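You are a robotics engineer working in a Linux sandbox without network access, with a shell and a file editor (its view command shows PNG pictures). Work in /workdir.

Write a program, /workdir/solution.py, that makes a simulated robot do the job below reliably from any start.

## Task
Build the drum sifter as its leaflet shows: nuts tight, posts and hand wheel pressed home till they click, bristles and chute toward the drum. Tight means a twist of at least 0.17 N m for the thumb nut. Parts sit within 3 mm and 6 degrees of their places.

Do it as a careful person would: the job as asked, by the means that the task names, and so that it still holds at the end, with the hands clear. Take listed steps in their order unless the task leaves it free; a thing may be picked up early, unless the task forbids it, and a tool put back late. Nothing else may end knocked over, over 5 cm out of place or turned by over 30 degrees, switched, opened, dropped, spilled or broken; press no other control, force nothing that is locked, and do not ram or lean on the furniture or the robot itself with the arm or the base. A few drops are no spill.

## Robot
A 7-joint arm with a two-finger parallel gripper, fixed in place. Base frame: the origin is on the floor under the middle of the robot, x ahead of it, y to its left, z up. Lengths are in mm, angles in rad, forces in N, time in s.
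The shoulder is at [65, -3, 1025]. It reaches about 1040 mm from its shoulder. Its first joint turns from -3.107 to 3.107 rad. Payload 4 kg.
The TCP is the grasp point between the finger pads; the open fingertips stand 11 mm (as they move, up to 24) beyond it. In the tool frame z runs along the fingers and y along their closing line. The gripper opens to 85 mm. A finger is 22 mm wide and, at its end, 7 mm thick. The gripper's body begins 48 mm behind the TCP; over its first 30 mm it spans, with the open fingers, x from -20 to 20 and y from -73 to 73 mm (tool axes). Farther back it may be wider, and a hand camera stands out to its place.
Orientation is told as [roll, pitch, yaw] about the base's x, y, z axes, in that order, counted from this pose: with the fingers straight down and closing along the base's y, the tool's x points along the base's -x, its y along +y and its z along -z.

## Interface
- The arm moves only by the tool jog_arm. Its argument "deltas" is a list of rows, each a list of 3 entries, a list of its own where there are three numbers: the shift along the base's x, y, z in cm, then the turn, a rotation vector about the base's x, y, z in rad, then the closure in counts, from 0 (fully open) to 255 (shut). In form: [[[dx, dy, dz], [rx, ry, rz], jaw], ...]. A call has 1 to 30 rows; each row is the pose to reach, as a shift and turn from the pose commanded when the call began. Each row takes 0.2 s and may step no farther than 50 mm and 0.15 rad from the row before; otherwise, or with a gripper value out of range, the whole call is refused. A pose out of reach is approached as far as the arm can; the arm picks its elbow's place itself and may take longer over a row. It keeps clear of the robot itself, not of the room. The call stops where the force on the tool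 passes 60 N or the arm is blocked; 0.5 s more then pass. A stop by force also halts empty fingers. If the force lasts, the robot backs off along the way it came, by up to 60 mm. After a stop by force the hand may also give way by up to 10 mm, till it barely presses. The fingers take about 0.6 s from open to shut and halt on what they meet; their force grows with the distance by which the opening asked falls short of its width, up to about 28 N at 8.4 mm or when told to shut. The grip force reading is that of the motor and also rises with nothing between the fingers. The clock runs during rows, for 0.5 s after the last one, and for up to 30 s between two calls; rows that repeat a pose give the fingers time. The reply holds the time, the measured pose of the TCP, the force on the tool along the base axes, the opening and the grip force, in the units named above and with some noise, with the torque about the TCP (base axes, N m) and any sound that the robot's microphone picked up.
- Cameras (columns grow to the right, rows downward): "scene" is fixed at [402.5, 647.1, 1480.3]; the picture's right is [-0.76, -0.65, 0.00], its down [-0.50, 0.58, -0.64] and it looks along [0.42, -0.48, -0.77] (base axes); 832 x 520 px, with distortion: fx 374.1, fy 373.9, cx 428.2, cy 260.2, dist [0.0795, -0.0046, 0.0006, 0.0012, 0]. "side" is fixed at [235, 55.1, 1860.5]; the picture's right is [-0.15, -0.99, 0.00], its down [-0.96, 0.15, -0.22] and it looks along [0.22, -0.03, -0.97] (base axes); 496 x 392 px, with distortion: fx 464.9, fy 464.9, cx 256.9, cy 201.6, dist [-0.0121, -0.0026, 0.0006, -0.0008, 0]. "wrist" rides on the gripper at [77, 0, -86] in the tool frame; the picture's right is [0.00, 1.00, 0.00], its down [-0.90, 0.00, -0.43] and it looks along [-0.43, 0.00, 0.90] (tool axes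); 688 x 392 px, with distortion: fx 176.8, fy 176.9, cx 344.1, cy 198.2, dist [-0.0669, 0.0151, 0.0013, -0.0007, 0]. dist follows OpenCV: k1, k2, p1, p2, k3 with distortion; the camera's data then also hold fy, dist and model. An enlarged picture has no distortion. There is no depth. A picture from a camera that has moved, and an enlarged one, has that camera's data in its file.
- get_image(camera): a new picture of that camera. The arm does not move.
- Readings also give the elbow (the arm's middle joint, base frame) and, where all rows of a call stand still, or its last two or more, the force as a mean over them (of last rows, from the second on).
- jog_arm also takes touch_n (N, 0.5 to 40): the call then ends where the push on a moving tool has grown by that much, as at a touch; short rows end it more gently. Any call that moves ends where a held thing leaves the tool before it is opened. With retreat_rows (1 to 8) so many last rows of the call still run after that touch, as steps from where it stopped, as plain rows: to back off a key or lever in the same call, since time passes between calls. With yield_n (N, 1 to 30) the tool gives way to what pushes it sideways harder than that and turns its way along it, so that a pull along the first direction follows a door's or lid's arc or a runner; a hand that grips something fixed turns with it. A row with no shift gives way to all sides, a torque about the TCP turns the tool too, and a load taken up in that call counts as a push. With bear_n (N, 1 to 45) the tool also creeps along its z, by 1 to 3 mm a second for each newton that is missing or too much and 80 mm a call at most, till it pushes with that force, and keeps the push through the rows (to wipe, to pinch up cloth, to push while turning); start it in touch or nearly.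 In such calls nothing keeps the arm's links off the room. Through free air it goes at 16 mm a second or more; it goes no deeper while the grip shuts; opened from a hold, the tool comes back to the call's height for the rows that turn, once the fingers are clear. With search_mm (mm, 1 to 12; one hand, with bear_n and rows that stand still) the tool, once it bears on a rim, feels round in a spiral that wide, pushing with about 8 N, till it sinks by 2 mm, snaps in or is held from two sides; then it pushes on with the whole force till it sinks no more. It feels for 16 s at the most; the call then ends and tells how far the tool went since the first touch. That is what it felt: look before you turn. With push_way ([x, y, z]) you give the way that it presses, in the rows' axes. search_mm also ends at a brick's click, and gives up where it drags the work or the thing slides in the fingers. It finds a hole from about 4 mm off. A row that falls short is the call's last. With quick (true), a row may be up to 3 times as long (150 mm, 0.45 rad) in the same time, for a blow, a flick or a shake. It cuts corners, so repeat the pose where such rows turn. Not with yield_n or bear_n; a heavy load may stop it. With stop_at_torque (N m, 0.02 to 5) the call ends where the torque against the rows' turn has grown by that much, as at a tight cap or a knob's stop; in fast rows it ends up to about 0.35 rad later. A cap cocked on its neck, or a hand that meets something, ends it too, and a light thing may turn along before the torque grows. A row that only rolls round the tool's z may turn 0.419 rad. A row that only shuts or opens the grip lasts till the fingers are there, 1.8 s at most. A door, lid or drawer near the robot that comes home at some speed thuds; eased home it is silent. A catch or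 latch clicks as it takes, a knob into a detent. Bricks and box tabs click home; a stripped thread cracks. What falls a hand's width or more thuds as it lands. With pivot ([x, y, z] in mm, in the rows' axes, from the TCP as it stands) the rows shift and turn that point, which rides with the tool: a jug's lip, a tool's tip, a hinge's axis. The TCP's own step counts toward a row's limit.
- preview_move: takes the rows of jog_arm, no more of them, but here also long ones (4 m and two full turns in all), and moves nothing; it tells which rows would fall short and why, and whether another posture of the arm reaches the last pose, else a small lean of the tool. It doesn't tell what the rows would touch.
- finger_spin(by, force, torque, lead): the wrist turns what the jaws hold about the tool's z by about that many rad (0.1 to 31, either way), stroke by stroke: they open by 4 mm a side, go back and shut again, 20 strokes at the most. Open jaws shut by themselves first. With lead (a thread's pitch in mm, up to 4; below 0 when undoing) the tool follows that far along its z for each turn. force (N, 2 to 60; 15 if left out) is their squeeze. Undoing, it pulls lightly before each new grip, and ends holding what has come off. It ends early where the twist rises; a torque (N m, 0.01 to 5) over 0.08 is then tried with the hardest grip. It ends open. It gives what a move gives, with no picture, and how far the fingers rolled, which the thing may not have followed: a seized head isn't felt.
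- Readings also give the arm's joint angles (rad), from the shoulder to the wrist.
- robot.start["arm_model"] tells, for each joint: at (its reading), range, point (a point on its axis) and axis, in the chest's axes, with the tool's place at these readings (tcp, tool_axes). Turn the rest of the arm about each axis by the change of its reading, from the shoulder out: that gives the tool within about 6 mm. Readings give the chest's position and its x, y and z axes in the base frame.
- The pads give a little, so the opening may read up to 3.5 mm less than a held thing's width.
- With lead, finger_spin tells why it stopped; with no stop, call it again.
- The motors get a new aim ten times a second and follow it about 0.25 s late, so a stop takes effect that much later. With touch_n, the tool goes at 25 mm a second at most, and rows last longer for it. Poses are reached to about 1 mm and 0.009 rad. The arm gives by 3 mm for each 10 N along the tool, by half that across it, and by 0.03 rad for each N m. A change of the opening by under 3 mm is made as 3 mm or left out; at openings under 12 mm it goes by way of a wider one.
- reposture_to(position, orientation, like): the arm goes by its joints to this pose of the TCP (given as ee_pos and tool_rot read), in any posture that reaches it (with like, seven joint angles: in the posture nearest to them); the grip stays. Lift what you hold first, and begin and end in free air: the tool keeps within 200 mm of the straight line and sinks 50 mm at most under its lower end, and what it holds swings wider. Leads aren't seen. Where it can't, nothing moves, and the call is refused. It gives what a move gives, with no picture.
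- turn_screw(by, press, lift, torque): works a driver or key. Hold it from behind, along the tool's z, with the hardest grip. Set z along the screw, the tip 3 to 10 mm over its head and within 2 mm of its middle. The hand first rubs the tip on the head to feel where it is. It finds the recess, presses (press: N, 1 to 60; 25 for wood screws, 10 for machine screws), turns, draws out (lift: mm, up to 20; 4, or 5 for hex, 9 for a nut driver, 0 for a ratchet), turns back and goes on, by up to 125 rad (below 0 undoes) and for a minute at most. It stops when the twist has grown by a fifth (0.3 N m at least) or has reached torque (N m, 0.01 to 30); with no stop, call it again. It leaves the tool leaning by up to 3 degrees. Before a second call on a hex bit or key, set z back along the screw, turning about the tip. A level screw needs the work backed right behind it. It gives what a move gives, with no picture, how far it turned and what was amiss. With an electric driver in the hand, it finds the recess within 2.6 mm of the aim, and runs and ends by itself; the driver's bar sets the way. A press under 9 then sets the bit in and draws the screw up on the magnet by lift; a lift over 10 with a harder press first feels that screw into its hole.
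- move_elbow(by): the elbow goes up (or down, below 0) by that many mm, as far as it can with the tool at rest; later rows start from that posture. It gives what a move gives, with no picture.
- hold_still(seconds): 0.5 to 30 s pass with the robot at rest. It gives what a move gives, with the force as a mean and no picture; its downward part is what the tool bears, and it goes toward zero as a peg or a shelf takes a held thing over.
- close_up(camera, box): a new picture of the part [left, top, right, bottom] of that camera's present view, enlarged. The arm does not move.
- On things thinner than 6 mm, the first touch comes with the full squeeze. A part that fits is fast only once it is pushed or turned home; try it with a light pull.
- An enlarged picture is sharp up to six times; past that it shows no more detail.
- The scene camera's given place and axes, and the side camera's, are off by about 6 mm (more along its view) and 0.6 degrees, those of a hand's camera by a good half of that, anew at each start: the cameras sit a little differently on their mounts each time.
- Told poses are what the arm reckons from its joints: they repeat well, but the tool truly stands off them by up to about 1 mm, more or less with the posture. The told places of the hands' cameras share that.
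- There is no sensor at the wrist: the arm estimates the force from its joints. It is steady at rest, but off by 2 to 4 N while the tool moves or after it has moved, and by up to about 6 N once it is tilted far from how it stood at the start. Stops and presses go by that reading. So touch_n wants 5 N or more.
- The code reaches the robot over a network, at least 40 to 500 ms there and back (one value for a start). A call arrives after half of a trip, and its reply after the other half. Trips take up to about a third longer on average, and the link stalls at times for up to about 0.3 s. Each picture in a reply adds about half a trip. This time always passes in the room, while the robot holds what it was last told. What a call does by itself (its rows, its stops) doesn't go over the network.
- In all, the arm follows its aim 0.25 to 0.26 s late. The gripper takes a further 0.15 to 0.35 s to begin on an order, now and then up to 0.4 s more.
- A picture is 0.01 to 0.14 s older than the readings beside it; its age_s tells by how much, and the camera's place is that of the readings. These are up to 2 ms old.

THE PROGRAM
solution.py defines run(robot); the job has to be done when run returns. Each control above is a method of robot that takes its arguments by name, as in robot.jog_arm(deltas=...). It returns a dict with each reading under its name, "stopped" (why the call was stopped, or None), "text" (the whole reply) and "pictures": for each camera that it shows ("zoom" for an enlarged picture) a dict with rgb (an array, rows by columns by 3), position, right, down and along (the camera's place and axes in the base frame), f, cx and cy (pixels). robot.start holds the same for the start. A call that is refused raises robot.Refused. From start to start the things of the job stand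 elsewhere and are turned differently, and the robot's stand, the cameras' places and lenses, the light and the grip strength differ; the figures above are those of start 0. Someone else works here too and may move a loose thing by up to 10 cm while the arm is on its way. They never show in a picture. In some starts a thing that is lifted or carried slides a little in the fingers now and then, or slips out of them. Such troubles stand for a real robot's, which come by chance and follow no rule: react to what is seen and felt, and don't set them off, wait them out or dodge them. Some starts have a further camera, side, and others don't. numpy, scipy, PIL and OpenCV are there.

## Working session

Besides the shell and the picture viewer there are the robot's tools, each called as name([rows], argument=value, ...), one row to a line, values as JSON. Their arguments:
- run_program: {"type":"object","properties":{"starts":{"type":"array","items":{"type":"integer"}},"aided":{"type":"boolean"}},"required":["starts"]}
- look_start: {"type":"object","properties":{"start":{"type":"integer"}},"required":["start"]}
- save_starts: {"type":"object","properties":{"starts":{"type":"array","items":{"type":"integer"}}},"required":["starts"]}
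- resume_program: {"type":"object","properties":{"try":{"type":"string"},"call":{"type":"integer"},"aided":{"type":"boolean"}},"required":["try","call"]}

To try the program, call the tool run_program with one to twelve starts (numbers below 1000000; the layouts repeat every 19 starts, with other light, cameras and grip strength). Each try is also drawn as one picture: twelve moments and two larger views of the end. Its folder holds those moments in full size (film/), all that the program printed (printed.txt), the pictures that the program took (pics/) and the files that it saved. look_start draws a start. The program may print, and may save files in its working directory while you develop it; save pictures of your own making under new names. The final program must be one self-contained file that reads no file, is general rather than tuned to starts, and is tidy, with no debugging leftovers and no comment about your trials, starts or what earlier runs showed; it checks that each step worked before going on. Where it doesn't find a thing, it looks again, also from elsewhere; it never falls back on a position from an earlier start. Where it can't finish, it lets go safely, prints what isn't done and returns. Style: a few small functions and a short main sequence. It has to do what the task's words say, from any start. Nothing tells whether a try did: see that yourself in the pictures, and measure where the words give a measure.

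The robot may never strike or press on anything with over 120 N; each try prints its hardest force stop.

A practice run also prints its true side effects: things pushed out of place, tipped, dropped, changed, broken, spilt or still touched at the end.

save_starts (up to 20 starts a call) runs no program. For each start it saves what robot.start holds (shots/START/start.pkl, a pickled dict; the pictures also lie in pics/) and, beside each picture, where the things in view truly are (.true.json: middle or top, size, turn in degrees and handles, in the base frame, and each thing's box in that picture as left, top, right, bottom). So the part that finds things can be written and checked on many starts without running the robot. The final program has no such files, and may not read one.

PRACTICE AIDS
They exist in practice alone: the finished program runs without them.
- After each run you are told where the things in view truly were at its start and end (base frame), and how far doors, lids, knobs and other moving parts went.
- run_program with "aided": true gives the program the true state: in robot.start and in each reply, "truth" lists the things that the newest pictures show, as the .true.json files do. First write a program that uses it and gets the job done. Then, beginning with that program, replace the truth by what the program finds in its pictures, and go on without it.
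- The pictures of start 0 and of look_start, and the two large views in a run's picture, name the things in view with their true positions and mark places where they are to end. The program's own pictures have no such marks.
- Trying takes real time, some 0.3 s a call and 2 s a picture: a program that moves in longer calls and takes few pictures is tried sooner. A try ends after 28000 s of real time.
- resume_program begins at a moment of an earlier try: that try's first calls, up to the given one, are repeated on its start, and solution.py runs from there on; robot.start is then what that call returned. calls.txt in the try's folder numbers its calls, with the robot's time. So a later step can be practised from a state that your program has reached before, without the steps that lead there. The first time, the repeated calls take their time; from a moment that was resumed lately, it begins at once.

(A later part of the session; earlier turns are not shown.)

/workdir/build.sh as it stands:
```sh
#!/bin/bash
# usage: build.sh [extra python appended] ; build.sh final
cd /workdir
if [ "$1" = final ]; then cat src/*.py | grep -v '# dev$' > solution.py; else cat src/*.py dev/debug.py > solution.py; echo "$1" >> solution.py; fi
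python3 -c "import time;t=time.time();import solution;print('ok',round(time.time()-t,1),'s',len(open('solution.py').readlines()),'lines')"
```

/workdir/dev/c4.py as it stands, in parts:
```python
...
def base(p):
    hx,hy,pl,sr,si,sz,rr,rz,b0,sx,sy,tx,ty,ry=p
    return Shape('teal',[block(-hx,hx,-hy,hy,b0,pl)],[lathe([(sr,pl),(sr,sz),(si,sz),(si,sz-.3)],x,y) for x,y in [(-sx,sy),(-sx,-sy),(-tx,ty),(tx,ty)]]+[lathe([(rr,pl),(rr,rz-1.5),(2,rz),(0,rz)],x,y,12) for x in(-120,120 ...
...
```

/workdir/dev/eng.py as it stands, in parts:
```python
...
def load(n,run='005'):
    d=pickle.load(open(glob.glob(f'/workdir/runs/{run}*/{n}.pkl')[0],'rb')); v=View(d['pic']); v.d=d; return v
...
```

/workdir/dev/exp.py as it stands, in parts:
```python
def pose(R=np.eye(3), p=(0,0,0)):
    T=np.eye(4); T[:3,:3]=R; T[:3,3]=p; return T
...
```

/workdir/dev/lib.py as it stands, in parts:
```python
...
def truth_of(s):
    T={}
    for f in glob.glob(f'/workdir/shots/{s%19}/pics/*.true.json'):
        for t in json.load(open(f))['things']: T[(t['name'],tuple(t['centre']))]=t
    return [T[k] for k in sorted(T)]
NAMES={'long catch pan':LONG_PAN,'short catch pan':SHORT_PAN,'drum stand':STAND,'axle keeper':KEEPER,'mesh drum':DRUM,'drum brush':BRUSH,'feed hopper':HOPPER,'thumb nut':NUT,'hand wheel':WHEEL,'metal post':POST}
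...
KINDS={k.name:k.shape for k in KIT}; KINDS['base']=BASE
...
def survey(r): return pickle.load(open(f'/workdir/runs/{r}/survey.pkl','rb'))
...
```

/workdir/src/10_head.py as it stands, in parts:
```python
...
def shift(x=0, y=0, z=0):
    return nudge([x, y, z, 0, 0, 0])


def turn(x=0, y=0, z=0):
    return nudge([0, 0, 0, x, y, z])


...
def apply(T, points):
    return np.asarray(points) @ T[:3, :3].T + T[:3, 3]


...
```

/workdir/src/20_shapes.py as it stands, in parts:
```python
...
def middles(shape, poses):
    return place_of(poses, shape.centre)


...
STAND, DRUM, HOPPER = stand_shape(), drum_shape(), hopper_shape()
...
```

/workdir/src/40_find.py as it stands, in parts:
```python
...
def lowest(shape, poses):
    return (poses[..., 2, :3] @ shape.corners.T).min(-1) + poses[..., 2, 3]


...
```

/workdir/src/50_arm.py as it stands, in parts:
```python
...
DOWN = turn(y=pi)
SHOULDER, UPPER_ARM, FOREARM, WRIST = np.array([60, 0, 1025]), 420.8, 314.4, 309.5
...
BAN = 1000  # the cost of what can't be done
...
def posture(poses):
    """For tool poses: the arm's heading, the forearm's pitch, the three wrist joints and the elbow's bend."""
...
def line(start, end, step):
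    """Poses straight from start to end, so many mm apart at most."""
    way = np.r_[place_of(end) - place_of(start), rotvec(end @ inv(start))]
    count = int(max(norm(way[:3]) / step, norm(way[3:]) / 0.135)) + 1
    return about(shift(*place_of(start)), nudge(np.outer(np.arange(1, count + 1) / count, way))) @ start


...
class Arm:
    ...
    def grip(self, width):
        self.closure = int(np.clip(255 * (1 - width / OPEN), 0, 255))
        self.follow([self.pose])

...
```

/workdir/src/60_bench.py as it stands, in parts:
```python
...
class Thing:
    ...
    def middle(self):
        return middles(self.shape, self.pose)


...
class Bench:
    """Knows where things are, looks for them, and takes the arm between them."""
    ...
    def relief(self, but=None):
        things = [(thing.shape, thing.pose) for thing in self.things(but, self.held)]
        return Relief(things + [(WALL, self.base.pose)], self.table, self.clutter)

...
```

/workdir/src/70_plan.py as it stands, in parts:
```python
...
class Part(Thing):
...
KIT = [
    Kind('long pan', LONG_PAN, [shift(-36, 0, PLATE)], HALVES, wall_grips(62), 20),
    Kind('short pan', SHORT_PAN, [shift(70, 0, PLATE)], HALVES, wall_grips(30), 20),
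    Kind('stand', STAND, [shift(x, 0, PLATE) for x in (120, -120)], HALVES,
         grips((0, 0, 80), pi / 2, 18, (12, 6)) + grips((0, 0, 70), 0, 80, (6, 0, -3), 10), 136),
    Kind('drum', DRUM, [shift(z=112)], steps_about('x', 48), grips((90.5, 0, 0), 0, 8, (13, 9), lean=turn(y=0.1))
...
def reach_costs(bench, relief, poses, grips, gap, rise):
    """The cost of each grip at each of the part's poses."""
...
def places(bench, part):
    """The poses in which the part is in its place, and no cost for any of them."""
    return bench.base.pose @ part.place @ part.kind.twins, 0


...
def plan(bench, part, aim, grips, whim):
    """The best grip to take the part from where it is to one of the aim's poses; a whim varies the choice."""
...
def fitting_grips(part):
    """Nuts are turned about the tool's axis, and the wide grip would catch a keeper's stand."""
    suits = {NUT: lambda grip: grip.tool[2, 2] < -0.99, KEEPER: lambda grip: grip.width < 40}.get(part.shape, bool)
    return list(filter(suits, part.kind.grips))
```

```bash
cd /workdir/dev; cat > pl.py <<'E'
from lib import *
def log_plan(part,cost,grip,pose,goal):
    global LAST
    a,b=pose@grip.tool,goal@grip.tool
    LAST=(goal,np.degrees(np.arccos(-np.clip([a[2,2],b[2,2]],-1,1))).round().astype(int).tolist())
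def bench_of(s):
    f=sorted(glob.glob(f'/workdir/runs/*_start{s}/survey.pkl'))[-1]; S=pickle.load(open(f,'rb'))
    b=Bench(None); b.base.pose,b.leaflet.pose,b.clutter=S['base'],S['leaflet'],S['clutter'].astype('f4')
    dz=740-S['base'][2,3]; b.base.pose=shift(z=dz)@b.base.pose; b.table=740
    b.parts=[Part(k,p) for k in KIT for p in k.places]
    for p,(_,T) in zip(b.parts,S['parts']):
        T=shift(z=dz)@T; low=lowest(p.shape,T)
        if low<753: T=shift(z=(740 if low<745 else 749)-low)@T
        p.pose=T
    b.spot=b.parts[0].middle; return b
if __name__=='__main__':
  for s in map(int,sys.argv[1:]):
    b=bench_of(s); line='%d:'%s; t=time.time()
    for p in b.parts:
        txt=''
        for k in range(4):
            m=plan(b,p,places,fitting_grips(p),k)
            if m.cost<BAN:
                if m.cost>20 or k: txt+=' %.0f%s'%(m.cost,LAST[1] if max(LAST[1])>20 else '')
                break
            m=plan(b,p,parking,p.kind.grips,k); txt+=' P%.0f%s'%(m.cost,LAST[1] if max(LAST[1])>20 else '')
            if m.cost<BAN: p.pose=LAST[0]
        else: txt+=' FAIL'
        if txt: line+=' | '+p.kind.name+txt
        p.pose,p.mounted=b.base.pose@p.place,True
    print(line.replace(', ',','),'t',round(time.time()-t),flush=True)
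E
export OMP_NUM_THREADS=1; (python3 pl.py 0 1 2 3 4 5 6 7 8 9 > /tmp/a.txt 2>&1 &  python3 pl.py 10 11 12 13 14 15 16 17 18 >/tmp/b.txt 2>&1; wait); cat /tmp/a.txt /tmp/b.txt
```

```text
Traceback (most recent call last):
  File "/workdir/dev/pl.py", line 18, in <module>
    b=bench_of(s); line='%d:'%s; t=time.time()
  File "/workdir/dev/pl.py", line 8, in bench_of
    b=Bench(None); b.base.pose,b.leaflet.pose,b.clutter=S['base'],S['leaflet'],S['clutter'].astype('f4')
                                                        ~^^^^^^^^
KeyError: 'base'
Traceback (most recent call last):
  File "/workdir/dev/pl.py", line 18, in <module>
    b=bench_of(s); line='%d:'%s; t=time.time()
  File "/workdir/dev/pl.py", line 8, in bench_of
    b=Bench(None); b.base.pose,b.leaflet.pose,b.clutter=S['base'],S['leaflet'],S['clutter'].astype('f4')
                                                        ~^^^^^^^^
KeyError: 'base'
```

```bash
cd /workdir; ./build.sh 'LIMIT=0'; free -m
```

```text
ok 1.4 s 1343 lines
               total        used        free      shared  buff/cache   available
Mem:            3984         385        3179          13         652        3599
Swap:              0           0           0
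```

run_program(starts=[38,21,24,26,27,28])

```text
start 38: the program ran to its end; ended at 94 s after 70 calls; force stops 0; side effects: none; picture: runs/020_start38/film.png
truly, at the start (base frame, mm): long catch pan middle [416.0, 143.0, 755.0], turned -88.0 degrees; short catch pan middle [380.0, -1.0, 755.0], turned 108.0 degrees; drum stand middle [605.0, 405.0, 799.0], turned -90.0 degrees; axle keeper middle [724.0, 336.0, 746.0], turned 101.0 degrees; drum stand middle [605.0, 355.0, 799.0], turned -90.0 degrees; axle keeper middle [506.0, 329.0, 755.0], turned -12.0 degrees; mesh drum middle [376.0, -233.0, 802.0], turned 176.0 degrees; drum brush middle [552.0, -206.0, 758.0], turned -90.0 degrees; feed hopper middle [406.0, 331.0, 784.0], turned -8.0 degrees; thumb nut middle [430.0, 452.0, 747.0], turned -25.0 degrees; thumb nut middle [509.0, 398.0, 756.0], turned -110.0 degrees; thumb nut middle [730.0, 419.0, 747.0], turned 61.0 degrees; thumb nut middle [767.0, 240.0, 747.0], turned 94.0 degrees; hand wheel middle [563.0, -371.0, 752.0], turned -48.0 degrees; metal post middle [658.0, -155.0, 824.0], turned -90.0 degrees; metal post middle [658.0, -205.0, 824.0], turned -90.0 degrees
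truly, at the end (base frame, mm): long catch pan middle [416.0, 143.0, 755.0], turned -88.0 degrees; short catch pan middle [380.0, -1.0, 755.0], turned 108.0 degrees; drum stand middle [605.0, 405.0, 799.0], turned -90.0 degrees; axle keeper middle [724.0, 336.0, 746.0], turned 101.0 degrees; drum stand middle [605.0, 355.0, 799.0], turned -90.0 degrees; axle keeper middle [506.0, 329.0, 755.0], turned -12.0 degrees; mesh drum middle [376.0, -233.0, 802.0], turned 176.0 degrees; drum brush middle [552.0, -206.0, 758.0], turned -90.0 degrees; feed hopper middle [406.0, 331.0, 784.0], turned -8.0 degrees; thumb nut middle [430.0, 452.0, 747.0], turned -25.0 degrees; thumb nut middle [509.0, 398.0, 756.0], turned -110.0 degrees; thumb nut middle [730.0, 419.0, 747.0], turned 61.0 degrees; thumb nut middle [767.0, 240.0, 747.0], turned 94.0 degrees; hand wheel middle [563.0, -371.0, 752.0], turned -48.0 degrees; metal post middle [658.0, -155.0, 824.0], turned -90.0 degrees; metal post middle [658.0, -205.0, 824.0], turned -90.0 degrees
robot s 93 real 301

start 21: the program ran to its end; ended at 88 s after 69 calls; force stops 0; side effects: none; picture: runs/020_start21/film.png
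truly, at the start (base frame, mm): long catch pan middle [173.0, 364.0, 755.0], turned -148.0 degrees; short catch pan middle [298.0, 292.0, 755.0], turned -39.0 degrees; drum stand middle [141.0, 714.0, 799.0], turned -45.0 degrees; axle keeper middle [224.0, 809.0, 746.0], turned -109.0 degrees; drum stand middle [177.0, 679.0, 799.0], turned -45.0 degrees; axle keeper middle [327.0, 766.0, 746.0], turned 85.0 degrees; mesh drum middle [436.0, 102.0, 802.0], turned -144.0 degrees; drum brush middle [626.0, 161.0, 758.0], turned 163.0 degrees; feed hopper middle [67.0, 480.0, 787.0], turned 44.0 degrees; thumb nut middle [26.0, 725.0, 747.0], turned 150.0 degrees; thumb nut middle [119.0, 562.0, 756.0], turned 111.0 degrees; thumb nut middle [-30.0, 583.0, 747.0], turned 3.0 degrees; thumb nut middle [204.0, 252.0, 747.0], turned 165.0 degrees; hand wheel middle [738.0, 388.0, 752.0], turned 168.0 degrees; metal post middle [552.0, 338.0, 824.0], turned -43.0 degrees; metal post middle [589.0, 304.0, 824.0], turned -43.0 degrees
truly, at the end (base frame, mm): long catch pan middle [173.0, 364.0, 755.0], turned -148.0 degrees; short catch pan middle [298.0, 292.0, 755.0], turned -39.0 degrees; drum stand middle [141.0, 714.0, 799.0], turned -45.0 degrees; axle keeper middle [224.0, 809.0, 746.0], turned -109.0 degrees; drum stand middle [177.0, 679.0, 799.0], turned -45.0 degrees; axle keeper middle [327.0, 766.0, 746.0], turned 85.0 degrees; mesh drum middle [436.0, 102.0, 802.0], turned -144.0 degrees; drum brush middle [626.0, 161.0, 758.0], turned 163.0 degrees; feed hopper middle [67.0, 480.0, 787.0], turned 44.0 degrees; thumb nut middle [26.0, 725.0, 747.0], turned 150.0 degrees; thumb nut middle [119.0, 562.0, 756.0], turned 111.0 degrees; thumb nut middle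 [-30.0, 583.0, 747.0], turned 3.0 degrees; thumb nut middle [204.0, 252.0, 747.0], turned 165.0 degrees; hand wheel middle [738.0, 388.0, 752.0], turned 168.0 degrees; metal post middle [552.0, 338.0, 824.0], turned -43.0 degrees; metal post middle [589.0, 304.0, 824.0], turned -43.0 degrees
robot s 88 real 341

start 24: the program ran to its end; ended at 101 s after 70 calls; force stops 0; side effects: none; picture: runs/020_start24/film.png
truly, at the start (base frame, mm): long catch pan middle [356.0, 91.0, 755.0], turned 173.0 degrees; short catch pan middle [365.0, -56.0, 755.0], turned -76.0 degrees; drum stand middle [544.0, 341.0, 799.0], turned -93.0 degrees; axle keeper middle [590.0, 459.0, 746.0], turned -63.0 degrees; drum stand middle [541.0, 292.0, 799.0], turned -93.0 degrees; axle keeper middle [443.0, 332.0, 755.0], turned 72.0 degrees; mesh drum middle [344.0, -281.0, 802.0], turned -176.0 degrees; drum brush middle [497.0, -278.0, 758.0], turned -91.0 degrees; feed hopper middle [284.0, 306.0, 784.0], turned -157.0 degrees; thumb nut middle [363.0, 444.0, 747.0], turned 130.0 degrees; thumb nut middle [502.0, 463.0, 747.0], turned -130.0 degrees; thumb nut middle [708.0, 423.0, 747.0], turned 137.0 degrees; thumb nut middle [489.0, 414.0, 747.0], turned 161.0 degrees; hand wheel middle [684.0, -182.0, 752.0], turned 102.0 degrees; metal post middle [603.0, -229.0, 824.0], turned -91.0 degrees; metal post middle [603.0, -279.0, 824.0], turned -91.0 degrees
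truly, at the end (base frame, mm): long catch pan middle [356.0, 91.0, 755.0], turned 173.0 degrees; short catch pan middle [365.0, -56.0, 755.0], turned -76.0 degrees; drum stand middle [544.0, 341.0, 799.0], turned -93.0 degrees; axle keeper middle [590.0, 459.0, 746.0], turned -63.0 degrees; drum stand middle [541.0, 292.0, 799.0], turned -93.0 degrees; axle keeper middle [443.0, 332.0, 755.0], turned 72.0 degrees; mesh drum middle [344.0, -281.0, 802.0], turned -176.0 degrees; drum brush middle [497.0, -278.0, 758.0], turned -91.0 degrees; feed hopper middle [284.0, 306.0, 784.0], turned -157.0 degrees; thumb nut middle [363.0, 444.0, 747.0], turned 130.0 degrees; thumb nut middle [502.0, 463.0, 747.0], turned -130.0 degrees; thumb nut middle [708.0, 423.0, 747.0], turned 137.0 degrees; thumb nut middle [489.0, 414.0, 747.0], turned 161.0 degrees; hand wheel middle [684.0, -182.0, 752.0], turned 102.0 degrees; metal post middle [603.0, -229.0, 824.0], turned -91.0 degrees; metal post middle [603.0, -279.0, 824.0], turned -91.0 degrees
robot s 100 real 325

start 26: the program ran to its end; ended at 122 s after 70 calls; force stops 0; side effects: none; picture: runs/020_start26/film.png
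truly, at the start (base frame, mm): long catch pan middle [364.0, 189.0, 755.0], turned -86.0 degrees; short catch pan middle [317.0, 34.0, 755.0], turned 120.0 degrees; drum stand middle [555.0, 455.0, 799.0], turned -90.0 degrees; axle keeper middle [447.0, 396.0, 755.0], turned -85.0 degrees; drum stand middle [555.0, 405.0, 799.0], turned -90.0 degrees; axle keeper middle [409.0, 530.0, 746.0], turned -119.0 degrees; mesh drum middle [349.0, -195.0, 802.0], turned 178.0 degrees; drum brush middle [717.0, -339.0, 749.0], turned 169.0 degrees; feed hopper middle [302.0, 357.0, 762.0], turned 2.0 degrees; thumb nut middle [510.0, 297.0, 756.0], turned 170.0 degrees; thumb nut middle [697.0, 351.0, 747.0], turned 1.0 degrees; thumb nut middle [641.0, 335.0, 747.0], turned -133.0 degrees; thumb nut middle [644.0, 32.0, 747.0], turned 113.0 degrees; hand wheel middle [760.0, -195.0, 752.0], turned 166.0 degrees; metal post middle [608.0, -105.0, 824.0], turned -90.0 degrees; metal post middle [608.0, -155.0, 824.0], turned -90.0 degrees
truly, at the end (base frame, mm): long catch pan middle [364.0, 189.0, 755.0], turned -86.0 degrees; short catch pan middle [317.0, 34.0, 755.0], turned 120.0 degrees; drum stand middle [555.0, 455.0, 799.0], turned -90.0 degrees; axle keeper middle [447.0, 396.0, 755.0], turned -85.0 degrees; drum stand middle [555.0, 405.0, 799.0], turned -90.0 degrees; axle keeper middle [409.0, 530.0, 746.0], turned -119.0 degrees; mesh drum middle [349.0, -195.0, 802.0], turned 178.0 degrees; drum brush middle [717.0, -339.0, 749.0], turned 169.0 degrees; feed hopper middle [302.0, 357.0, 762.0], turned 2.0 degrees; thumb nut middle [510.0, 297.0, 756.0], turned 170.0 degrees; thumb nut middle [697.0, 351.0, 747.0], turned 1.0 degrees; thumb nut middle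 [641.0, 335.0, 747.0], turned -133.0 degrees; thumb nut middle [644.0, 32.0, 747.0], turned 113.0 degrees; hand wheel middle [760.0, -195.0, 752.0], turned 166.0 degrees; metal post middle [608.0, -105.0, 824.0], turned -90.0 degrees; metal post middle [608.0, -155.0, 824.0], turned -90.0 degrees
robot s 121 real 345

start 27: the program ran to its end; ended at 104 s after 70 calls; force stops 0; side effects: none; picture: runs/020_start27/film.png
truly, at the start (base frame, mm): long catch pan middle [333.0, 160.0, 755.0], turned -89.0 degrees; short catch pan middle [326.0, 42.0, 755.0], turned -79.0 degrees; drum stand middle [555.0, 455.0, 799.0], turned -90.0 degrees; axle keeper middle [695.0, 438.0, 746.0], turned -12.0 degrees; drum stand middle [555.0, 405.0, 799.0], turned -90.0 degrees; axle keeper middle [574.0, 262.0, 749.0], turned 81.0 degrees; mesh drum middle [309.0, -181.0, 802.0], turned -179.0 degrees; drum brush middle [757.0, -236.0, 749.0], turned 166.0 degrees; feed hopper middle [317.0, 392.0, 787.0], turned 5.0 degrees; thumb nut middle [334.0, 527.0, 747.0], turned 140.0 degrees; thumb nut middle [421.0, 427.0, 756.0], turned 110.0 degrees; thumb nut middle [664.0, 507.0, 747.0], turned 1.0 degrees; thumb nut middle [570.0, 322.0, 756.0], turned -148.0 degrees; hand wheel middle [544.0, -114.0, 761.0], turned 54.0 degrees; metal post middle [606.0, -104.0, 824.0], turned -92.0 degrees; metal post middle [605.0, -154.0, 824.0], turned -92.0 degrees
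truly, at the end (base frame, mm): long catch pan middle [333.0, 160.0, 755.0], turned -89.0 degrees; short catch pan middle [326.0, 42.0, 755.0], turned -79.0 degrees; drum stand middle [555.0, 455.0, 799.0], turned -90.0 degrees; axle keeper middle [695.0, 438.0, 746.0], turned -12.0 degrees; drum stand middle [555.0, 405.0, 799.0], turned -90.0 degrees; axle keeper middle [574.0, 262.0, 749.0], turned 81.0 degrees; mesh drum middle [309.0, -181.0, 802.0], turned -179.0 degrees; drum brush middle [757.0, -236.0, 749.0], turned 166.0 degrees; feed hopper middle [317.0, 392.0, 787.0], turned 5.0 degrees; thumb nut middle [334.0, 527.0, 747.0], turned 140.0 degrees; thumb nut middle [421.0, 427.0, 756.0], turned 110.0 degrees; thumb nut middle [664.0, 507.0, 747.0], turned 1.0 degrees; thumb nut middle [570.0, 322.0, 756.0], turned -148.0 degrees; hand wheel middle [544.0, -114.0, 761.0], turned 54.0 degrees; metal post middle [606.0, -104.0, 824.0], turned -92.0 degrees; metal post middle [605.0, -154.0, 824.0], turned -92.0 degrees
robot s 104 real 325

start 28: the program ran to its end; ended at 98 s after 68 calls; force stops 0; side effects: none; picture: runs/020_start28/film.png
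truly, at the start (base frame, mm): long catch pan middle [327.0, 218.0, 755.0], turned -89.0 degrees; short catch pan middle [336.0, 87.0, 755.0], turned -116.0 degrees; drum stand middle [547.0, 518.0, 799.0], turned -88.0 degrees; axle keeper middle [426.0, 510.0, 755.0], turned 130.0 degrees; drum stand middle [548.0, 468.0, 799.0], turned -88.0 degrees; axle keeper middle [532.0, 345.0, 755.0], turned 106.0 degrees; mesh drum middle [333.0, -141.0, 802.0], turned -175.0 degrees; drum brush middle [768.0, -204.0, 749.0], turned -18.0 degrees; feed hopper middle [287.0, 460.0, 784.0], turned 150.0 degrees; thumb nut middle [476.0, 645.0, 747.0], turned -84.0 degrees; thumb nut middle [578.0, 625.0, 747.0], turned 1.0 degrees; thumb nut middle [399.0, 315.0, 747.0], turned 103.0 degrees; thumb nut middle [702.0, 412.0, 747.0], turned -136.0 degrees; hand wheel middle [561.0, -264.0, 752.0], turned 24.0 degrees; metal post middle [584.0, -52.0, 824.0], turned -89.0 degrees; metal post middle [584.0, -102.0, 824.0], turned -89.0 degrees
truly, at the end (base frame, mm): long catch pan middle [327.0, 218.0, 755.0], turned -89.0 degrees; short catch pan middle [336.0, 87.0, 755.0], turned -116.0 degrees; drum stand middle [547.0, 518.0, 799.0], turned -88.0 degrees; axle keeper middle [426.0, 510.0, 755.0], turned 130.0 degrees; drum stand middle [548.0, 468.0, 799.0], turned -88.0 degrees; axle keeper middle [532.0, 345.0, 755.0], turned 106.0 degrees; mesh drum middle [333.0, -141.0, 802.0], turned -175.0 degrees; drum brush middle [768.0, -204.0, 749.0], turned -18.0 degrees; feed hopper middle [287.0, 460.0, 784.0], turned 150.0 degrees; thumb nut middle [476.0, 645.0, 747.0], turned -84.0 degrees; thumb nut middle [578.0, 625.0, 747.0], turned 1.0 degrees; thumb nut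 middle [399.0, 315.0, 747.0], turned 103.0 degrees; thumb nut middle [702.0, 412.0, 747.0], turned -136.0 degrees; hand wheel middle [561.0, -264.0, 752.0], turned 24.0 degrees; metal post middle [584.0, -52.0, 824.0], turned -89.0 degrees; metal post middle [584.0, -102.0, 824.0], turned -89.0 degrees
robot s 98 real 331
```

run_program(starts=[29,30,34,35,36,37])

```text
start 29: the program ran to its end; ended at 107 s after 77 calls; force stops 0; side effects: none; picture: runs/021_start29/film.png
truly, at the start (base frame, mm): long catch pan middle [414.0, 204.0, 755.0], turned -92.0 degrees; short catch pan middle [405.0, 95.0, 755.0], turned -90.0 degrees; drum stand middle [627.0, 494.0, 799.0], turned -92.0 degrees; axle keeper middle [493.0, 470.0, 755.0], turned -125.0 degrees; drum stand middle [625.0, 444.0, 799.0], turned -92.0 degrees; axle keeper middle [455.0, 573.0, 746.0], turned 67.0 degrees; mesh drum middle [380.0, -111.0, 802.0], turned -173.0 degrees; drum brush middle [530.0, -153.0, 758.0], turned 92.0 degrees; feed hopper middle [348.0, 441.0, 784.0], turned -155.0 degrees; thumb nut middle [693.0, 607.0, 747.0], turned -96.0 degrees; thumb nut middle [784.0, 390.0, 747.0], turned 106.0 degrees; thumb nut middle [330.0, 313.0, 747.0], turned -59.0 degrees; thumb nut middle [699.0, 231.0, 747.0], turned 14.0 degrees; hand wheel middle [776.0, -148.0, 752.0], turned -12.0 degrees; metal post middle [653.0, -97.0, 824.0], turned -99.0 degrees; metal post middle [645.0, -147.0, 824.0], turned -99.0 degrees
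truly, at the end (base frame, mm): long catch pan middle [414.0, 204.0, 755.0], turned -92.0 degrees; short catch pan middle [405.0, 95.0, 755.0], turned -90.0 degrees; drum stand middle [627.0, 494.0, 799.0], turned -92.0 degrees; axle keeper middle [493.0, 470.0, 755.0], turned -125.0 degrees; drum stand middle [625.0, 444.0, 799.0], turned -92.0 degrees; axle keeper middle [455.0, 573.0, 746.0], turned 67.0 degrees; mesh drum middle [380.0, -111.0, 802.0], turned -173.0 degrees; drum brush middle [530.0, -153.0, 758.0], turned 92.0 degrees; feed hopper middle [348.0, 441.0, 784.0], turned -155.0 degrees; thumb nut middle [693.0, 607.0, 747.0], turned -96.0 degrees; thumb nut middle [784.0, 390.0, 747.0], turned 106.0 degrees; thumb nut middle [330.0, 313.0, 747.0], turned -59.0 degrees; thumb nut middle [699.0, 231.0, 747.0], turned 14.0 degrees; hand wheel middle [776.0, -148.0, 752.0], turned -12.0 degrees; metal post middle [653.0, -97.0, 824.0], turned -99.0 degrees; metal post middle [645.0, -147.0, 824.0], turned -99.0 degrees
robot s 107 real 346

start 30: the program ran to its end; ended at 112 s after 76 calls; force stops 0; side effects: none; picture: runs/021_start30/film.png
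truly, at the start (base frame, mm): long catch pan middle [387.0, 159.0, 755.0], turned 3.0 degrees; short catch pan middle [402.0, -3.0, 755.0], turned -80.0 degrees; drum stand middle [605.0, 405.0, 799.0], turned -90.0 degrees; axle keeper middle [563.0, 512.0, 746.0], turned -70.0 degrees; drum stand middle [605.0, 355.0, 799.0], turned -90.0 degrees; axle keeper middle [756.0, 380.0, 746.0], turned 114.0 degrees; mesh drum middle [390.0, -231.0, 802.0], turned 172.0 degrees; drum brush middle [544.0, -203.0, 758.0], turned -90.0 degrees; feed hopper middle [387.0, 305.0, 787.0], turned 0.0 degrees; thumb nut middle [384.0, 449.0, 747.0], turned 159.0 degrees; thumb nut middle [448.0, 322.0, 747.0], turned 114.0 degrees; thumb nut middle [320.0, 277.0, 747.0], turned -35.0 degrees; thumb nut middle [477.0, 444.0, 751.0], turned 7.0 degrees; hand wheel middle [760.0, -364.0, 752.0], turned -48.0 degrees; metal post middle [650.0, -152.0, 824.0], turned -90.0 degrees; metal post middle [650.0, -202.0, 824.0], turned -90.0 degrees
truly, at the end (base frame, mm): long catch pan middle [387.0, 159.0, 755.0], turned 3.0 degrees; short catch pan middle [402.0, -3.0, 755.0], turned -80.0 degrees; drum stand middle [605.0, 405.0, 799.0], turned -90.0 degrees; axle keeper middle [563.0, 512.0, 746.0], turned -70.0 degrees; drum stand middle [605.0, 355.0, 799.0], turned -90.0 degrees; axle keeper middle [756.0, 380.0, 746.0], turned 114.0 degrees; mesh drum middle [390.0, -231.0, 802.0], turned 172.0 degrees; drum brush middle [544.0, -203.0, 758.0], turned -90.0 degrees; feed hopper middle [387.0, 305.0, 787.0], turned 0.0 degrees; thumb nut middle [384.0, 449.0, 747.0], turned 159.0 degrees; thumb nut middle [448.0, 322.0, 747.0], turned 114.0 degrees; thumb nut middle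 [320.0, 277.0, 747.0], turned -35.0 degrees; thumb nut middle [477.0, 444.0, 751.0], turned 7.0 degrees; hand wheel middle [760.0, -364.0, 752.0], turned -48.0 degrees; metal post middle [650.0, -152.0, 824.0], turned -90.0 degrees; metal post middle [650.0, -202.0, 824.0], turned -90.0 degrees
robot s 111 real 336

start 34: the program ran to its end; ended at 120 s after 72 calls; force stops 0; side effects: none; picture: runs/021_start34/film.png
truly, at the start (base frame, mm): long catch pan middle [351.0, 151.0, 755.0], turned -171.0 degrees; short catch pan middle [339.0, 25.0, 755.0], turned -91.0 degrees; drum stand middle [532.0, 471.0, 799.0], turned -85.0 degrees; axle keeper middle [542.0, 372.0, 755.0], turned -85.0 degrees; drum stand middle [537.0, 421.0, 799.0], turned -85.0 degrees; axle keeper middle [651.0, 511.0, 746.0], turned -2.0 degrees; mesh drum middle [351.0, -174.0, 802.0], turned 179.0 degrees; drum brush middle [502.0, -156.0, 758.0], turned -90.0 degrees; feed hopper middle [337.0, 355.0, 787.0], turned 0.0 degrees; thumb nut middle [647.0, 345.0, 747.0], turned -161.0 degrees; thumb nut middle [742.0, 361.0, 747.0], turned -159.0 degrees; thumb nut middle [703.0, 425.0, 747.0], turned 141.0 degrees; thumb nut middle [340.0, 463.0, 747.0], turned -155.0 degrees; hand wheel middle [516.0, -301.0, 753.0], turned 164.0 degrees; metal post middle [608.0, -105.0, 824.0], turned -90.0 degrees; metal post middle [608.0, -155.0, 824.0], turned -90.0 degrees
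truly, at the end (base frame, mm): long catch pan middle [351.0, 151.0, 755.0], turned -171.0 degrees; short catch pan middle [339.0, 25.0, 755.0], turned -91.0 degrees; drum stand middle [532.0, 471.0, 799.0], turned -85.0 degrees; axle keeper middle [542.0, 372.0, 755.0], turned -85.0 degrees; drum stand middle [537.0, 421.0, 799.0], turned -85.0 degrees; axle keeper middle [651.0, 511.0, 746.0], turned -2.0 degrees; mesh drum middle [351.0, -174.0, 802.0], turned 179.0 degrees; drum brush middle [502.0, -156.0, 758.0], turned -90.0 degrees; feed hopper middle [337.0, 355.0, 787.0], turned 0.0 degrees; thumb nut middle [647.0, 345.0, 747.0], turned -161.0 degrees; thumb nut middle [742.0, 361.0, 747.0], turned -159.0 degrees; thumb nut middle [703.0, 425.0, 747.0], turned 141.0 degrees; thumb nut middle [340.0, 463.0, 747.0], turned -155.0 degrees; hand wheel middle [516.0, -301.0, 753.0], turned 164.0 degrees; metal post middle [608.0, -105.0, 824.0], turned -90.0 degrees; metal post middle [608.0, -155.0, 824.0], turned -90.0 degrees
robot s 118 real 340

start 35: the program ran to its end; ended at 89 s after 66 calls; force stops 0; side effects: none; picture: runs/021_start35/film.png
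truly, at the start (base frame, mm): long catch pan middle [266.0, 362.0, 755.0], turned -111.0 degrees; short catch pan middle [344.0, 270.0, 755.0], turned -47.0 degrees; drum stand middle [218.0, 716.0, 799.0], turned -43.0 degrees; axle keeper middle [306.0, 620.0, 755.0], turned -135.0 degrees; drum stand middle [255.0, 681.0, 799.0], turned -43.0 degrees; axle keeper middle [215.0, 808.0, 746.0], turned 153.0 degrees; mesh drum middle [486.0, 124.0, 802.0], turned -142.0 degrees; drum brush middle [603.0, 221.0, 758.0], turned 145.0 degrees; feed hopper middle [110.0, 526.0, 787.0], turned 45.0 degrees; thumb nut middle [179.0, 575.0, 756.0], turned -109.0 degrees; thumb nut middle [39.0, 690.0, 747.0], turned -119.0 degrees; thumb nut middle [27.0, 512.0, 747.0], turned -84.0 degrees; thumb nut middle [233.0, 596.0, 756.0], turned 139.0 degrees; hand wheel middle [707.0, 129.0, 752.0], turned 94.0 degrees; metal post middle [646.0, 356.0, 824.0], turned -45.0 degrees; metal post middle [681.0, 320.0, 824.0], turned -45.0 degrees
truly, at the end (base frame, mm): long catch pan middle [266.0, 362.0, 755.0], turned -111.0 degrees; short catch pan middle [344.0, 270.0, 755.0], turned -47.0 degrees; drum stand middle [218.0, 716.0, 799.0], turned -43.0 degrees; axle keeper middle [306.0, 620.0, 755.0], turned -135.0 degrees; drum stand middle [255.0, 681.0, 799.0], turned -43.0 degrees; axle keeper middle [215.0, 808.0, 746.0], turned 153.0 degrees; mesh drum middle [486.0, 124.0, 802.0], turned -142.0 degrees; drum brush middle [603.0, 221.0, 758.0], turned 145.0 degrees; feed hopper middle [110.0, 526.0, 787.0], turned 45.0 degrees; thumb nut middle [179.0, 575.0, 756.0], turned -109.0 degrees; thumb nut middle [39.0, 690.0, 747.0], turned -119.0 degrees; thumb nut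 middle [27.0, 512.0, 747.0], turned -84.0 degrees; thumb nut middle [233.0, 596.0, 756.0], turned 139.0 degrees; hand wheel middle [707.0, 129.0, 752.0], turned 94.0 degrees; metal post middle [646.0, 356.0, 824.0], turned -45.0 degrees; metal post middle [681.0, 320.0, 824.0], turned -45.0 degrees
robot s 88 real 319

start 36: the program ran to its end; ended at 103 s after 70 calls; force stops 0; side effects: none; picture: runs/021_start36/film.png
truly, at the start (base frame, mm): long catch pan middle [387.0, 114.0, 755.0], turned -59.0 degrees; short catch pan middle [391.0, -37.0, 755.0], turned -98.0 degrees; drum stand middle [605.0, 405.0, 799.0], turned -90.0 degrees; axle keeper middle [695.0, 477.0, 746.0], turned -17.0 degrees; drum stand middle [605.0, 355.0, 799.0], turned -90.0 degrees; axle keeper middle [569.0, 279.0, 755.0], turned -119.0 degrees; mesh drum middle [374.0, -238.0, 802.0], turned -180.0 degrees; drum brush middle [533.0, -227.0, 758.0], turned -98.0 degrees; feed hopper middle [391.0, 311.0, 787.0], turned 4.0 degrees; thumb nut middle [322.0, 298.0, 747.0], turned 32.0 degrees; thumb nut middle [517.0, 490.0, 747.0], turned 155.0 degrees; thumb nut middle [733.0, 290.0, 747.0], turned -107.0 degrees; thumb nut middle [425.0, 464.0, 747.0], turned 69.0 degrees; hand wheel middle [685.0, -360.0, 752.0], turned 3.0 degrees; metal post middle [658.0, -155.0, 824.0], turned -90.0 degrees; metal post middle [658.0, -205.0, 824.0], turned -90.0 degrees
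truly, at the end (base frame, mm): long catch pan middle [387.0, 114.0, 755.0], turned -59.0 degrees; short catch pan middle [391.0, -37.0, 755.0], turned -98.0 degrees; drum stand middle [605.0, 405.0, 799.0], turned -90.0 degrees; axle keeper middle [695.0, 477.0, 746.0], turned -17.0 degrees; drum stand middle [605.0, 355.0, 799.0], turned -90.0 degrees; axle keeper middle [569.0, 279.0, 755.0], turned -119.0 degrees; mesh drum middle [374.0, -238.0, 802.0], turned -180.0 degrees; drum brush middle [533.0, -227.0, 758.0], turned -98.0 degrees; feed hopper middle [391.0, 311.0, 787.0], turned 4.0 degrees; thumb nut middle [322.0, 298.0, 747.0], turned 32.0 degrees; thumb nut middle [517.0, 490.0, 747.0], turned 155.0 degrees; thumb nut middle [733.0, 290.0, 747.0], turned -107.0 degrees; thumb nut middle [425.0, 464.0, 747.0], turned 69.0 degrees; hand wheel middle [685.0, -360.0, 752.0], turned 3.0 degrees; metal post middle [658.0, -155.0, 824.0], turned -90.0 degrees; metal post middle [658.0, -205.0, 824.0], turned -90.0 degrees
robot s 103 real 332

start 37: the program ran to its end; ended at 135 s after 71 calls; force stops 0; side effects: none; picture: runs/021_start37/film.png
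truly, at the start (base frame, mm): long catch pan middle [190.0, 372.0, 755.0], turned -41.0 degrees; short catch pan middle [272.0, 277.0, 755.0], turned -40.0 degrees; drum stand middle [141.0, 714.0, 799.0], turned -45.0 degrees; axle keeper middle [276.0, 654.0, 755.0], turned -167.0 degrees; drum stand middle [177.0, 679.0, 799.0], turned -45.0 degrees; axle keeper middle [213.0, 857.0, 746.0], turned -24.0 degrees; mesh drum middle [436.0, 86.0, 802.0], turned -139.0 degrees; drum brush middle [517.0, 221.0, 758.0], turned -46.0 degrees; feed hopper middle [58.0, 489.0, 787.0], turned 45.0 degrees; thumb nut middle [235.0, 569.0, 756.0], turned 128.0 degrees; thumb nut middle [40.0, 414.0, 747.0], turned 14.0 degrees; thumb nut middle [107.0, 634.0, 756.0], turned 134.0 degrees; thumb nut middle [98.0, 532.0, 747.0], turned 141.0 degrees; hand wheel middle [704.0, 371.0, 752.0], turned 110.0 degrees; metal post middle [558.0, 331.0, 824.0], turned -46.0 degrees; metal post middle [593.0, 295.0, 824.0], turned -46.0 degrees
truly, at the end (base frame, mm): long catch pan middle [190.0, 372.0, 755.0], turned -41.0 degrees; short catch pan middle [272.0, 277.0, 755.0], turned -40.0 degrees; drum stand middle [141.0, 714.0, 799.0], turned -45.0 degrees; axle keeper middle [276.0, 654.0, 755.0], turned -167.0 degrees; drum stand middle [177.0, 679.0, 799.0], turned -45.0 degrees; axle keeper middle [213.0, 857.0, 746.0], turned -24.0 degrees; mesh drum middle [436.0, 86.0, 802.0], turned -139.0 degrees; drum brush middle [517.0, 221.0, 758.0], turned -46.0 degrees; feed hopper middle [58.0, 489.0, 787.0], turned 45.0 degrees; thumb nut middle [235.0, 569.0, 756.0], turned 128.0 degrees; thumb nut middle [40.0, 414.0, 747.0], turned 14.0 degrees; thumb nut middle [107.0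, 634.0, 756.0], turned 134.0 degrees; thumb nut middle [98.0, 532.0, 747.0], turned 141.0 degrees; hand wheel middle [704.0, 371.0, 752.0], turned 110.0 degrees; metal post middle [558.0, 331.0, 824.0], turned -46.0 degrees; metal post middle [593.0, 295.0, 824.0], turned -46.0 degrees
robot s 133 real 354
```

```bash
cd /workdir/dev; sed -i "s|f=sorted(glob.glob(f'/workdir/runs/\*_start{s}/survey.pkl'))\[-1\]|f=sorted(f for f in glob.glob('/workdir/runs/*/survey.pkl') if int(f.split('start')[1].split('/')[0])%19==s)[-1]|" pl.py
export OMP_NUM_THREADS=1; (python3 pl.py 0 1 2 3 4 5 6 7 8 9 > /tmp/a.txt 2>&1 &  python3 pl.py 10 11 12 13 14 15 16 17 18 >/tmp/b.txt 2>&1; wait); cat /tmp/a.txt /tmp/b.txt
cat > sv.py <<'E'
from lib import *
# survey errors against truth
for r in sys.argv[1:]:
    S=survey(r); s=int(r.split('start')[1]); TR=truth_of(s); line=r+' z%.1f'%S['base'][2,3]
    P=[t for t in TR if t['name']=='metal post']; a,b=sorted([np.array(t['centre']) for t in P],key=lambda c:-c[1]); TR+=[dict(name='metal post',centre=b+(b-a)*k) for k in (1,2)]
    for n,T in S['parts']:
        if T is None: line+=' %s:none'%n; continue
        e=min(norm(middles(KINDS[n],T)-t['centre']) for t in TR if NAMES[t['name']] is KINDS[n])
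        if e>10: line+=' %s:%d'%(n,e)
    print(line)
E
python3 sv.py $(cd ../runs; ls -d 02[01]*)
```

```text
Traceback (most recent call last):
  File "/workdir/dev/pl.py", line 22, in <module>
    m=plan(b,p,places,fitting_grips(p),k)
  File "/workdir/src/70_plan.py", line 101, in plan
    log_plan(part, costs[best], grips[best], poses[taking[:, best].argmin()], goals[leaving[:, best].argmin()])  # dev
    ^^^^^^^^
NameError: name 'log_plan' is not defined
Traceback (most recent call last):
  File "/workdir/dev/pl.py", line 22, in <module>
    m=plan(b,p,places,fitting_grips(p),k)
  File "/workdir/src/70_plan.py", line 101, in plan
    log_plan(part, costs[best], grips[best], poses[taking[:, best].argmin()], goals[leaving[:, best].argmin()])  # dev
    ^^^^^^^^
NameError: name 'log_plan' is not defined
020_start21 z739.5
020_start24 z739.4
020_start26 z739.7
020_start27 z739.7
020_start28 z739.4
020_start38 z739.7
021_start29 z740.0
021_start30 z740.2 post:10
021_start34 z740.9
021_start35 z739.2
021_start36 z739.9
021_start37 z740.4
```

```bash
cd /workdir/dev; sed -i "s|^def bench_of|import lib; lib.log_plan=log_plan\ndef bench_of|" pl.py
export OMP_NUM_THREADS=1; (python3 pl.py 0 1 2 3 4 5 6 7 8 9 > /tmp/a.txt 2>&1 &  python3 pl.py 10 11 12 13 14 15 16 17 18 >/tmp/b.txt 2>&1; wait); cat /tmp/a.txt /tmp/b.txt
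```

```text
0: | stand P84[60,30] 38[30,60] | nut P14 0 | nut P5 0 | wheel 22[30,60] t 2
1: | keeper P122[45,45] P47 P47 P47 FAIL | nut P12[30,30] 0 | nut P31[12,45] 0 t 3
2: | keeper P1009 P1009 P1009 P1009 FAIL | keeper P1009 P1009 P1009 P1010 FAIL | nut 504 | wheel 593[60,41] t 3
3: | stand P56[60,30] 20[45,45] | nut P6 0 | nut P16[30,30] 0 | wheel 23[31,60] t 2
4: | keeper P23 5 | nut P9 0 | nut P40 P36 P37 P35 FAIL t 2
5: | stand P88[45,45] 36[30,60] | nut P9 1 | wheel 22[30,60] t 2
6: | keeper P50 P47 P47 P47 FAIL | nut P6 1 t 3
7: | nut P12 1 | wheel 22[30,60] t 1
8: | keeper P62 P56 P56 P56 FAIL | nut P15 2 | wheel 21[45,45] t 2
9: | nut P13[30,30] 1 | nut P10 1 | nut P15[30,30] 1 | wheel 21[45,52] t 2
10: | nut P15[30,30] 0 | nut P33[45,45] 0 | wheel 22[30,60] t 2
11: | stand P87[45,45] 560[30,60] t 2
12: | stand P61[61,30] 20[30,60] | nut P11 1 | nut P3 1 | wheel 22[35,60] t 2
13: | stand P83[45,45] P66[30,30] P64[30,30] P63[30,30] FAIL | stand P86[45,45] P66[30,30] P64[30,30] P64[30,30] FAIL | nut 505 | nut P19[30,30] 1 t 3
14: | keeper P59[24,15] P45 P45 P46 FAIL | nut P20[30,30] 0 | hopper 22[1,30] t 3
15: | keeper 32[30,30] | nut P4 1 | nut P11 1 t 2
16: | keeper 33[30,30] t 1
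17: | stand P77[60,30] P59 P58 P59 FAIL | keeper 26[30,30] | nut P4 1 | wheel 22[30,60] t 3
18: | keeper P1006 P1006 P1007 P1006 FAIL | wheel 24[45,52] t 2
```

```bash
cd /workdir/dev; cat > q.py <<'E'
from pl import *
for s in range(19):
    b=bench_of(s); TR=truth_of(s); line='%d'%s
    for p in b.parts:
        c=[t for t in TR if NAMES[t['name']] is p.shape]; t=min(c,key=lambda t:norm(p.middle-t['centre']))
        tilt=np.degrees(np.arccos((p.pose@p.kind.twins)[:,2,2].max().clip(-1,1)))
        if p.shape is not DRUM and (abs(tilt-t['tilt'])>12 or t['tilt']>5): line+=' | %s %d/%d'%(p.kind.name,tilt,t['tilt'])
    print(line)
E
python3 q.py
```

```text
0 | stand 180/0 | hopper 12/12
1 | nut 52/50 | brush 13/19
2 | brush 6/7
3 | stand 180/0
4 | nut 89/90
5 | stand 180/0 | hopper 11/11
6 | keeper 55/0 | hopper 31/31
7 | keeper 12/0 | hopper 32/33
8 | keeper 89/90
9 | hopper 11/11
10 | hopper 10/11
11 | stand 179/0 | nut 0/90
12 | stand 178/0
13 | stand 179/0 | stand 179/0
14 | keeper 51/0 | hopper 28/29
15
16
17 | stand 179/0
18
```

```bash
cd /workdir/dev; python3 - <<'E'
s=open('pl.py').read()
s=s.replace("        T=shift(z=dz)@T; low","""        T=shift(z=dz)@T; t=min([t for t in truth_of(s) if NAMES[t['name']] is p.shape],key=lambda t:norm(middles(p.shape,T)-t['centre']))
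        tilt=np.degrees(np.arccos((T@p.kind.twins)[:,2,2].max().clip(-1,1)))
        if p.shape is not DRUM and abs(tilt-t['tilt'])>10: T=shift(*t['centre'])@turn(z=t['yaw']*D)@turn(x=t['tilt']*D)@shift(*-p.shape.centre)
        low""")
open('pl.py','w').write(s)
E
cat > plall.sh <<'E'
export OMP_NUM_THREADS=1; cd /workdir/dev; (python3 pl.py 0 1 2 3 4 5 6 7 8 9 > /tmp/a.txt 2>&1 &  python3 pl.py 10 11 12 13 14 15 16 17 18 >/tmp/b.txt 2>&1; wait); cat /tmp/a.txt /tmp/b.txt
E
bash plall.sh
cat > q.py <<'E'
from pl import *
for s in (1,2,18,15,16,17):
    b=bench_of(s)
    for p in b.parts[:5]: p.pose=b.base.pose@p.place
    for p in b.parts[5:7]:
        T=p.pose; tool=shift(*p.middle)@DOWN
        print(s,p.middle.round(),'inbase',apply(inv(b.base.pose),p.middle).round(),'r',norm(p.middle[:2]-SHOULDER[:2]).round(),'post',posture(tool[None]).round(2)[0], 'yawrel',np.degrees(np.arctan2(*(inv(b.base.pose)@T)[[1,0],0])).round())
        G=fitting_grips(p); rel=b.relief(p); poses=T@p.kind.twins
        tk=reach_costs(b,rel,poses,G,6,90).min(0); lv=reach_costs(b,rel,places(b,p)[0],G,3.5,35).min(0); print('   ',tk.min(),lv.min())
E
python3 q.py
```

```text
0: | nut P14 0 | nut P5 0 | wheel 22[30,60] t 2
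1: | keeper P122[45,45] P47 P47 P47 FAIL | nut P12[30,30] 0 | nut P31[12,45] 0 t 3
2: | keeper P1009 P1009 P1009 P1010 FAIL | keeper P1009 P1009 P1010 P1010 FAIL | nut 504 | wheel 45[45,52] t 4
3: | nut P6 0 | nut P17[30,30] 0 | wheel 23[31,60] t 2
4: | keeper P23 5 | nut P9 0 | nut P40 P35 P36 P36 FAIL t 2
5: | nut P9 2 | wheel 22[30,60] t 1
6: | nut P6 1 t 1
7: | nut P12 1 | wheel 22[30,60] t 1
8: | keeper P62 P56 P56 P56 FAIL | nut P15 2 | wheel 21[45,45] t 2
9: | nut P12[30,30] 1 | nut P10 1 | nut P15[30,30] 1 | wheel 21[45,52] t 2
10: | nut P15[30,30] 0 | nut P33[45,45] 0 | wheel 22[30,60] t 2
11: | nut P32[45,45] 1 t 1
12: | nut P11 1 | nut P3 1 | wheel 22[35,60] t 2
13: | nut 505 | nut P19[30,30] 2 t 1
14: | keeper 24 | nut P20[30,30] 0 | hopper 22[1,30] t 1
15: | keeper 32[30,30] | nut P4 1 | nut P11 1 t 2
16: | keeper 33[30,30] t 1
17: | keeper 26[30,30] | nut P4 1 | wheel 22[30,60] t 1
18: | keeper P1006 P1006 P1006 P1006 FAIL | wheel 24[45,52] t 3
1 [531. 644. 746.] inbase [-450.    7.    6.] r 798.0 post [ 0.94  1.53 -0.    1.61 -2.2   0.  ] yawrel 49.0
    9.270146974534264 0.7401529947916684
1 [640. 655. 746.] inbase [-460.  116.    6.] r 875.0 post [ 0.85  1.54 -0.    1.61 -2.3   0.  ] yawrel 161.0
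    1005.6991871855328 0.7401529947916684
2 [325. 763. 746.] inbase [-265.  196.    6.] r 808.0 post [ 1.24  1.53 -0.    1.61 -1.9   0.  ] yawrel 129.0
    1003.9094224672806 0.7401529947916684
2 [222. 806. 746.] inbase [-367.  153.    6.] r 822.0 post [ 1.37  1.53 -0.    1.61 -1.77  0.  ] yawrel 117.0
    1005.5543565365123 0.7401529947916684
18 [211. 856. 746.] inbase [-410.  181.    6.] r 869.0 post [ 1.4   1.54 -0.    1.61 -1.75  0.  ] yawrel 21.0
    1004.1363047637248 0.7401529947916684
18 [275. 655. 755.] inbase [-222.   83.   15.] r 689.0 post [ 1.25  1.92 -0.    1.22 -1.89  0.71] yawrel 58.0
    10.000000000000005 0.7401529947916684
15 [541. 372. 755.] inbase [-276.   17.   15.] r 608.0 post [ 0.66  2.21 -0.    0.93 -2.48  1.2 ] yawrel 5.0
    10.000000000000004 0.740152994791672
15 [651. 511. 746.] inbase [-415.  126.    6.] r 781.0 post [ 0.71  1.53 -0.    1.61 -2.43  0.  ] yawrel 88.0
    15.265022774008184 0.740152994791672
16 [215. 807. 746.] inbase [-424.   98.    6.] r 822.0 post [ 1.38  1.53 -0.    1.61 -1.76  0.  ] yawrel 18.0
    14.117958557961293 0.7401529947916666
16 [307. 620. 755.] inbase [-226.   30.   15.] r 667.0 post [ 1.19  2.01 -0.    1.13 -1.95  0.87] yawrel -90.0
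    10.000000000000007 0.7401529947916666
17 [570. 277. 755.] inbase [-234.   -5.   15.] r 581.0 post [ 0.5   2.28 -0.    0.86 -2.64  1.33] yawrel -29.0
    10.0 0.7401529947916773
17 [698. 476. 746.] inbase [-432.  122.    6.] r 795.0 post [ 0.64  1.53 -0.    1.61 -2.5   0.  ] yawrel 73.0
    7.579329676525264 0.7401529947916773
```

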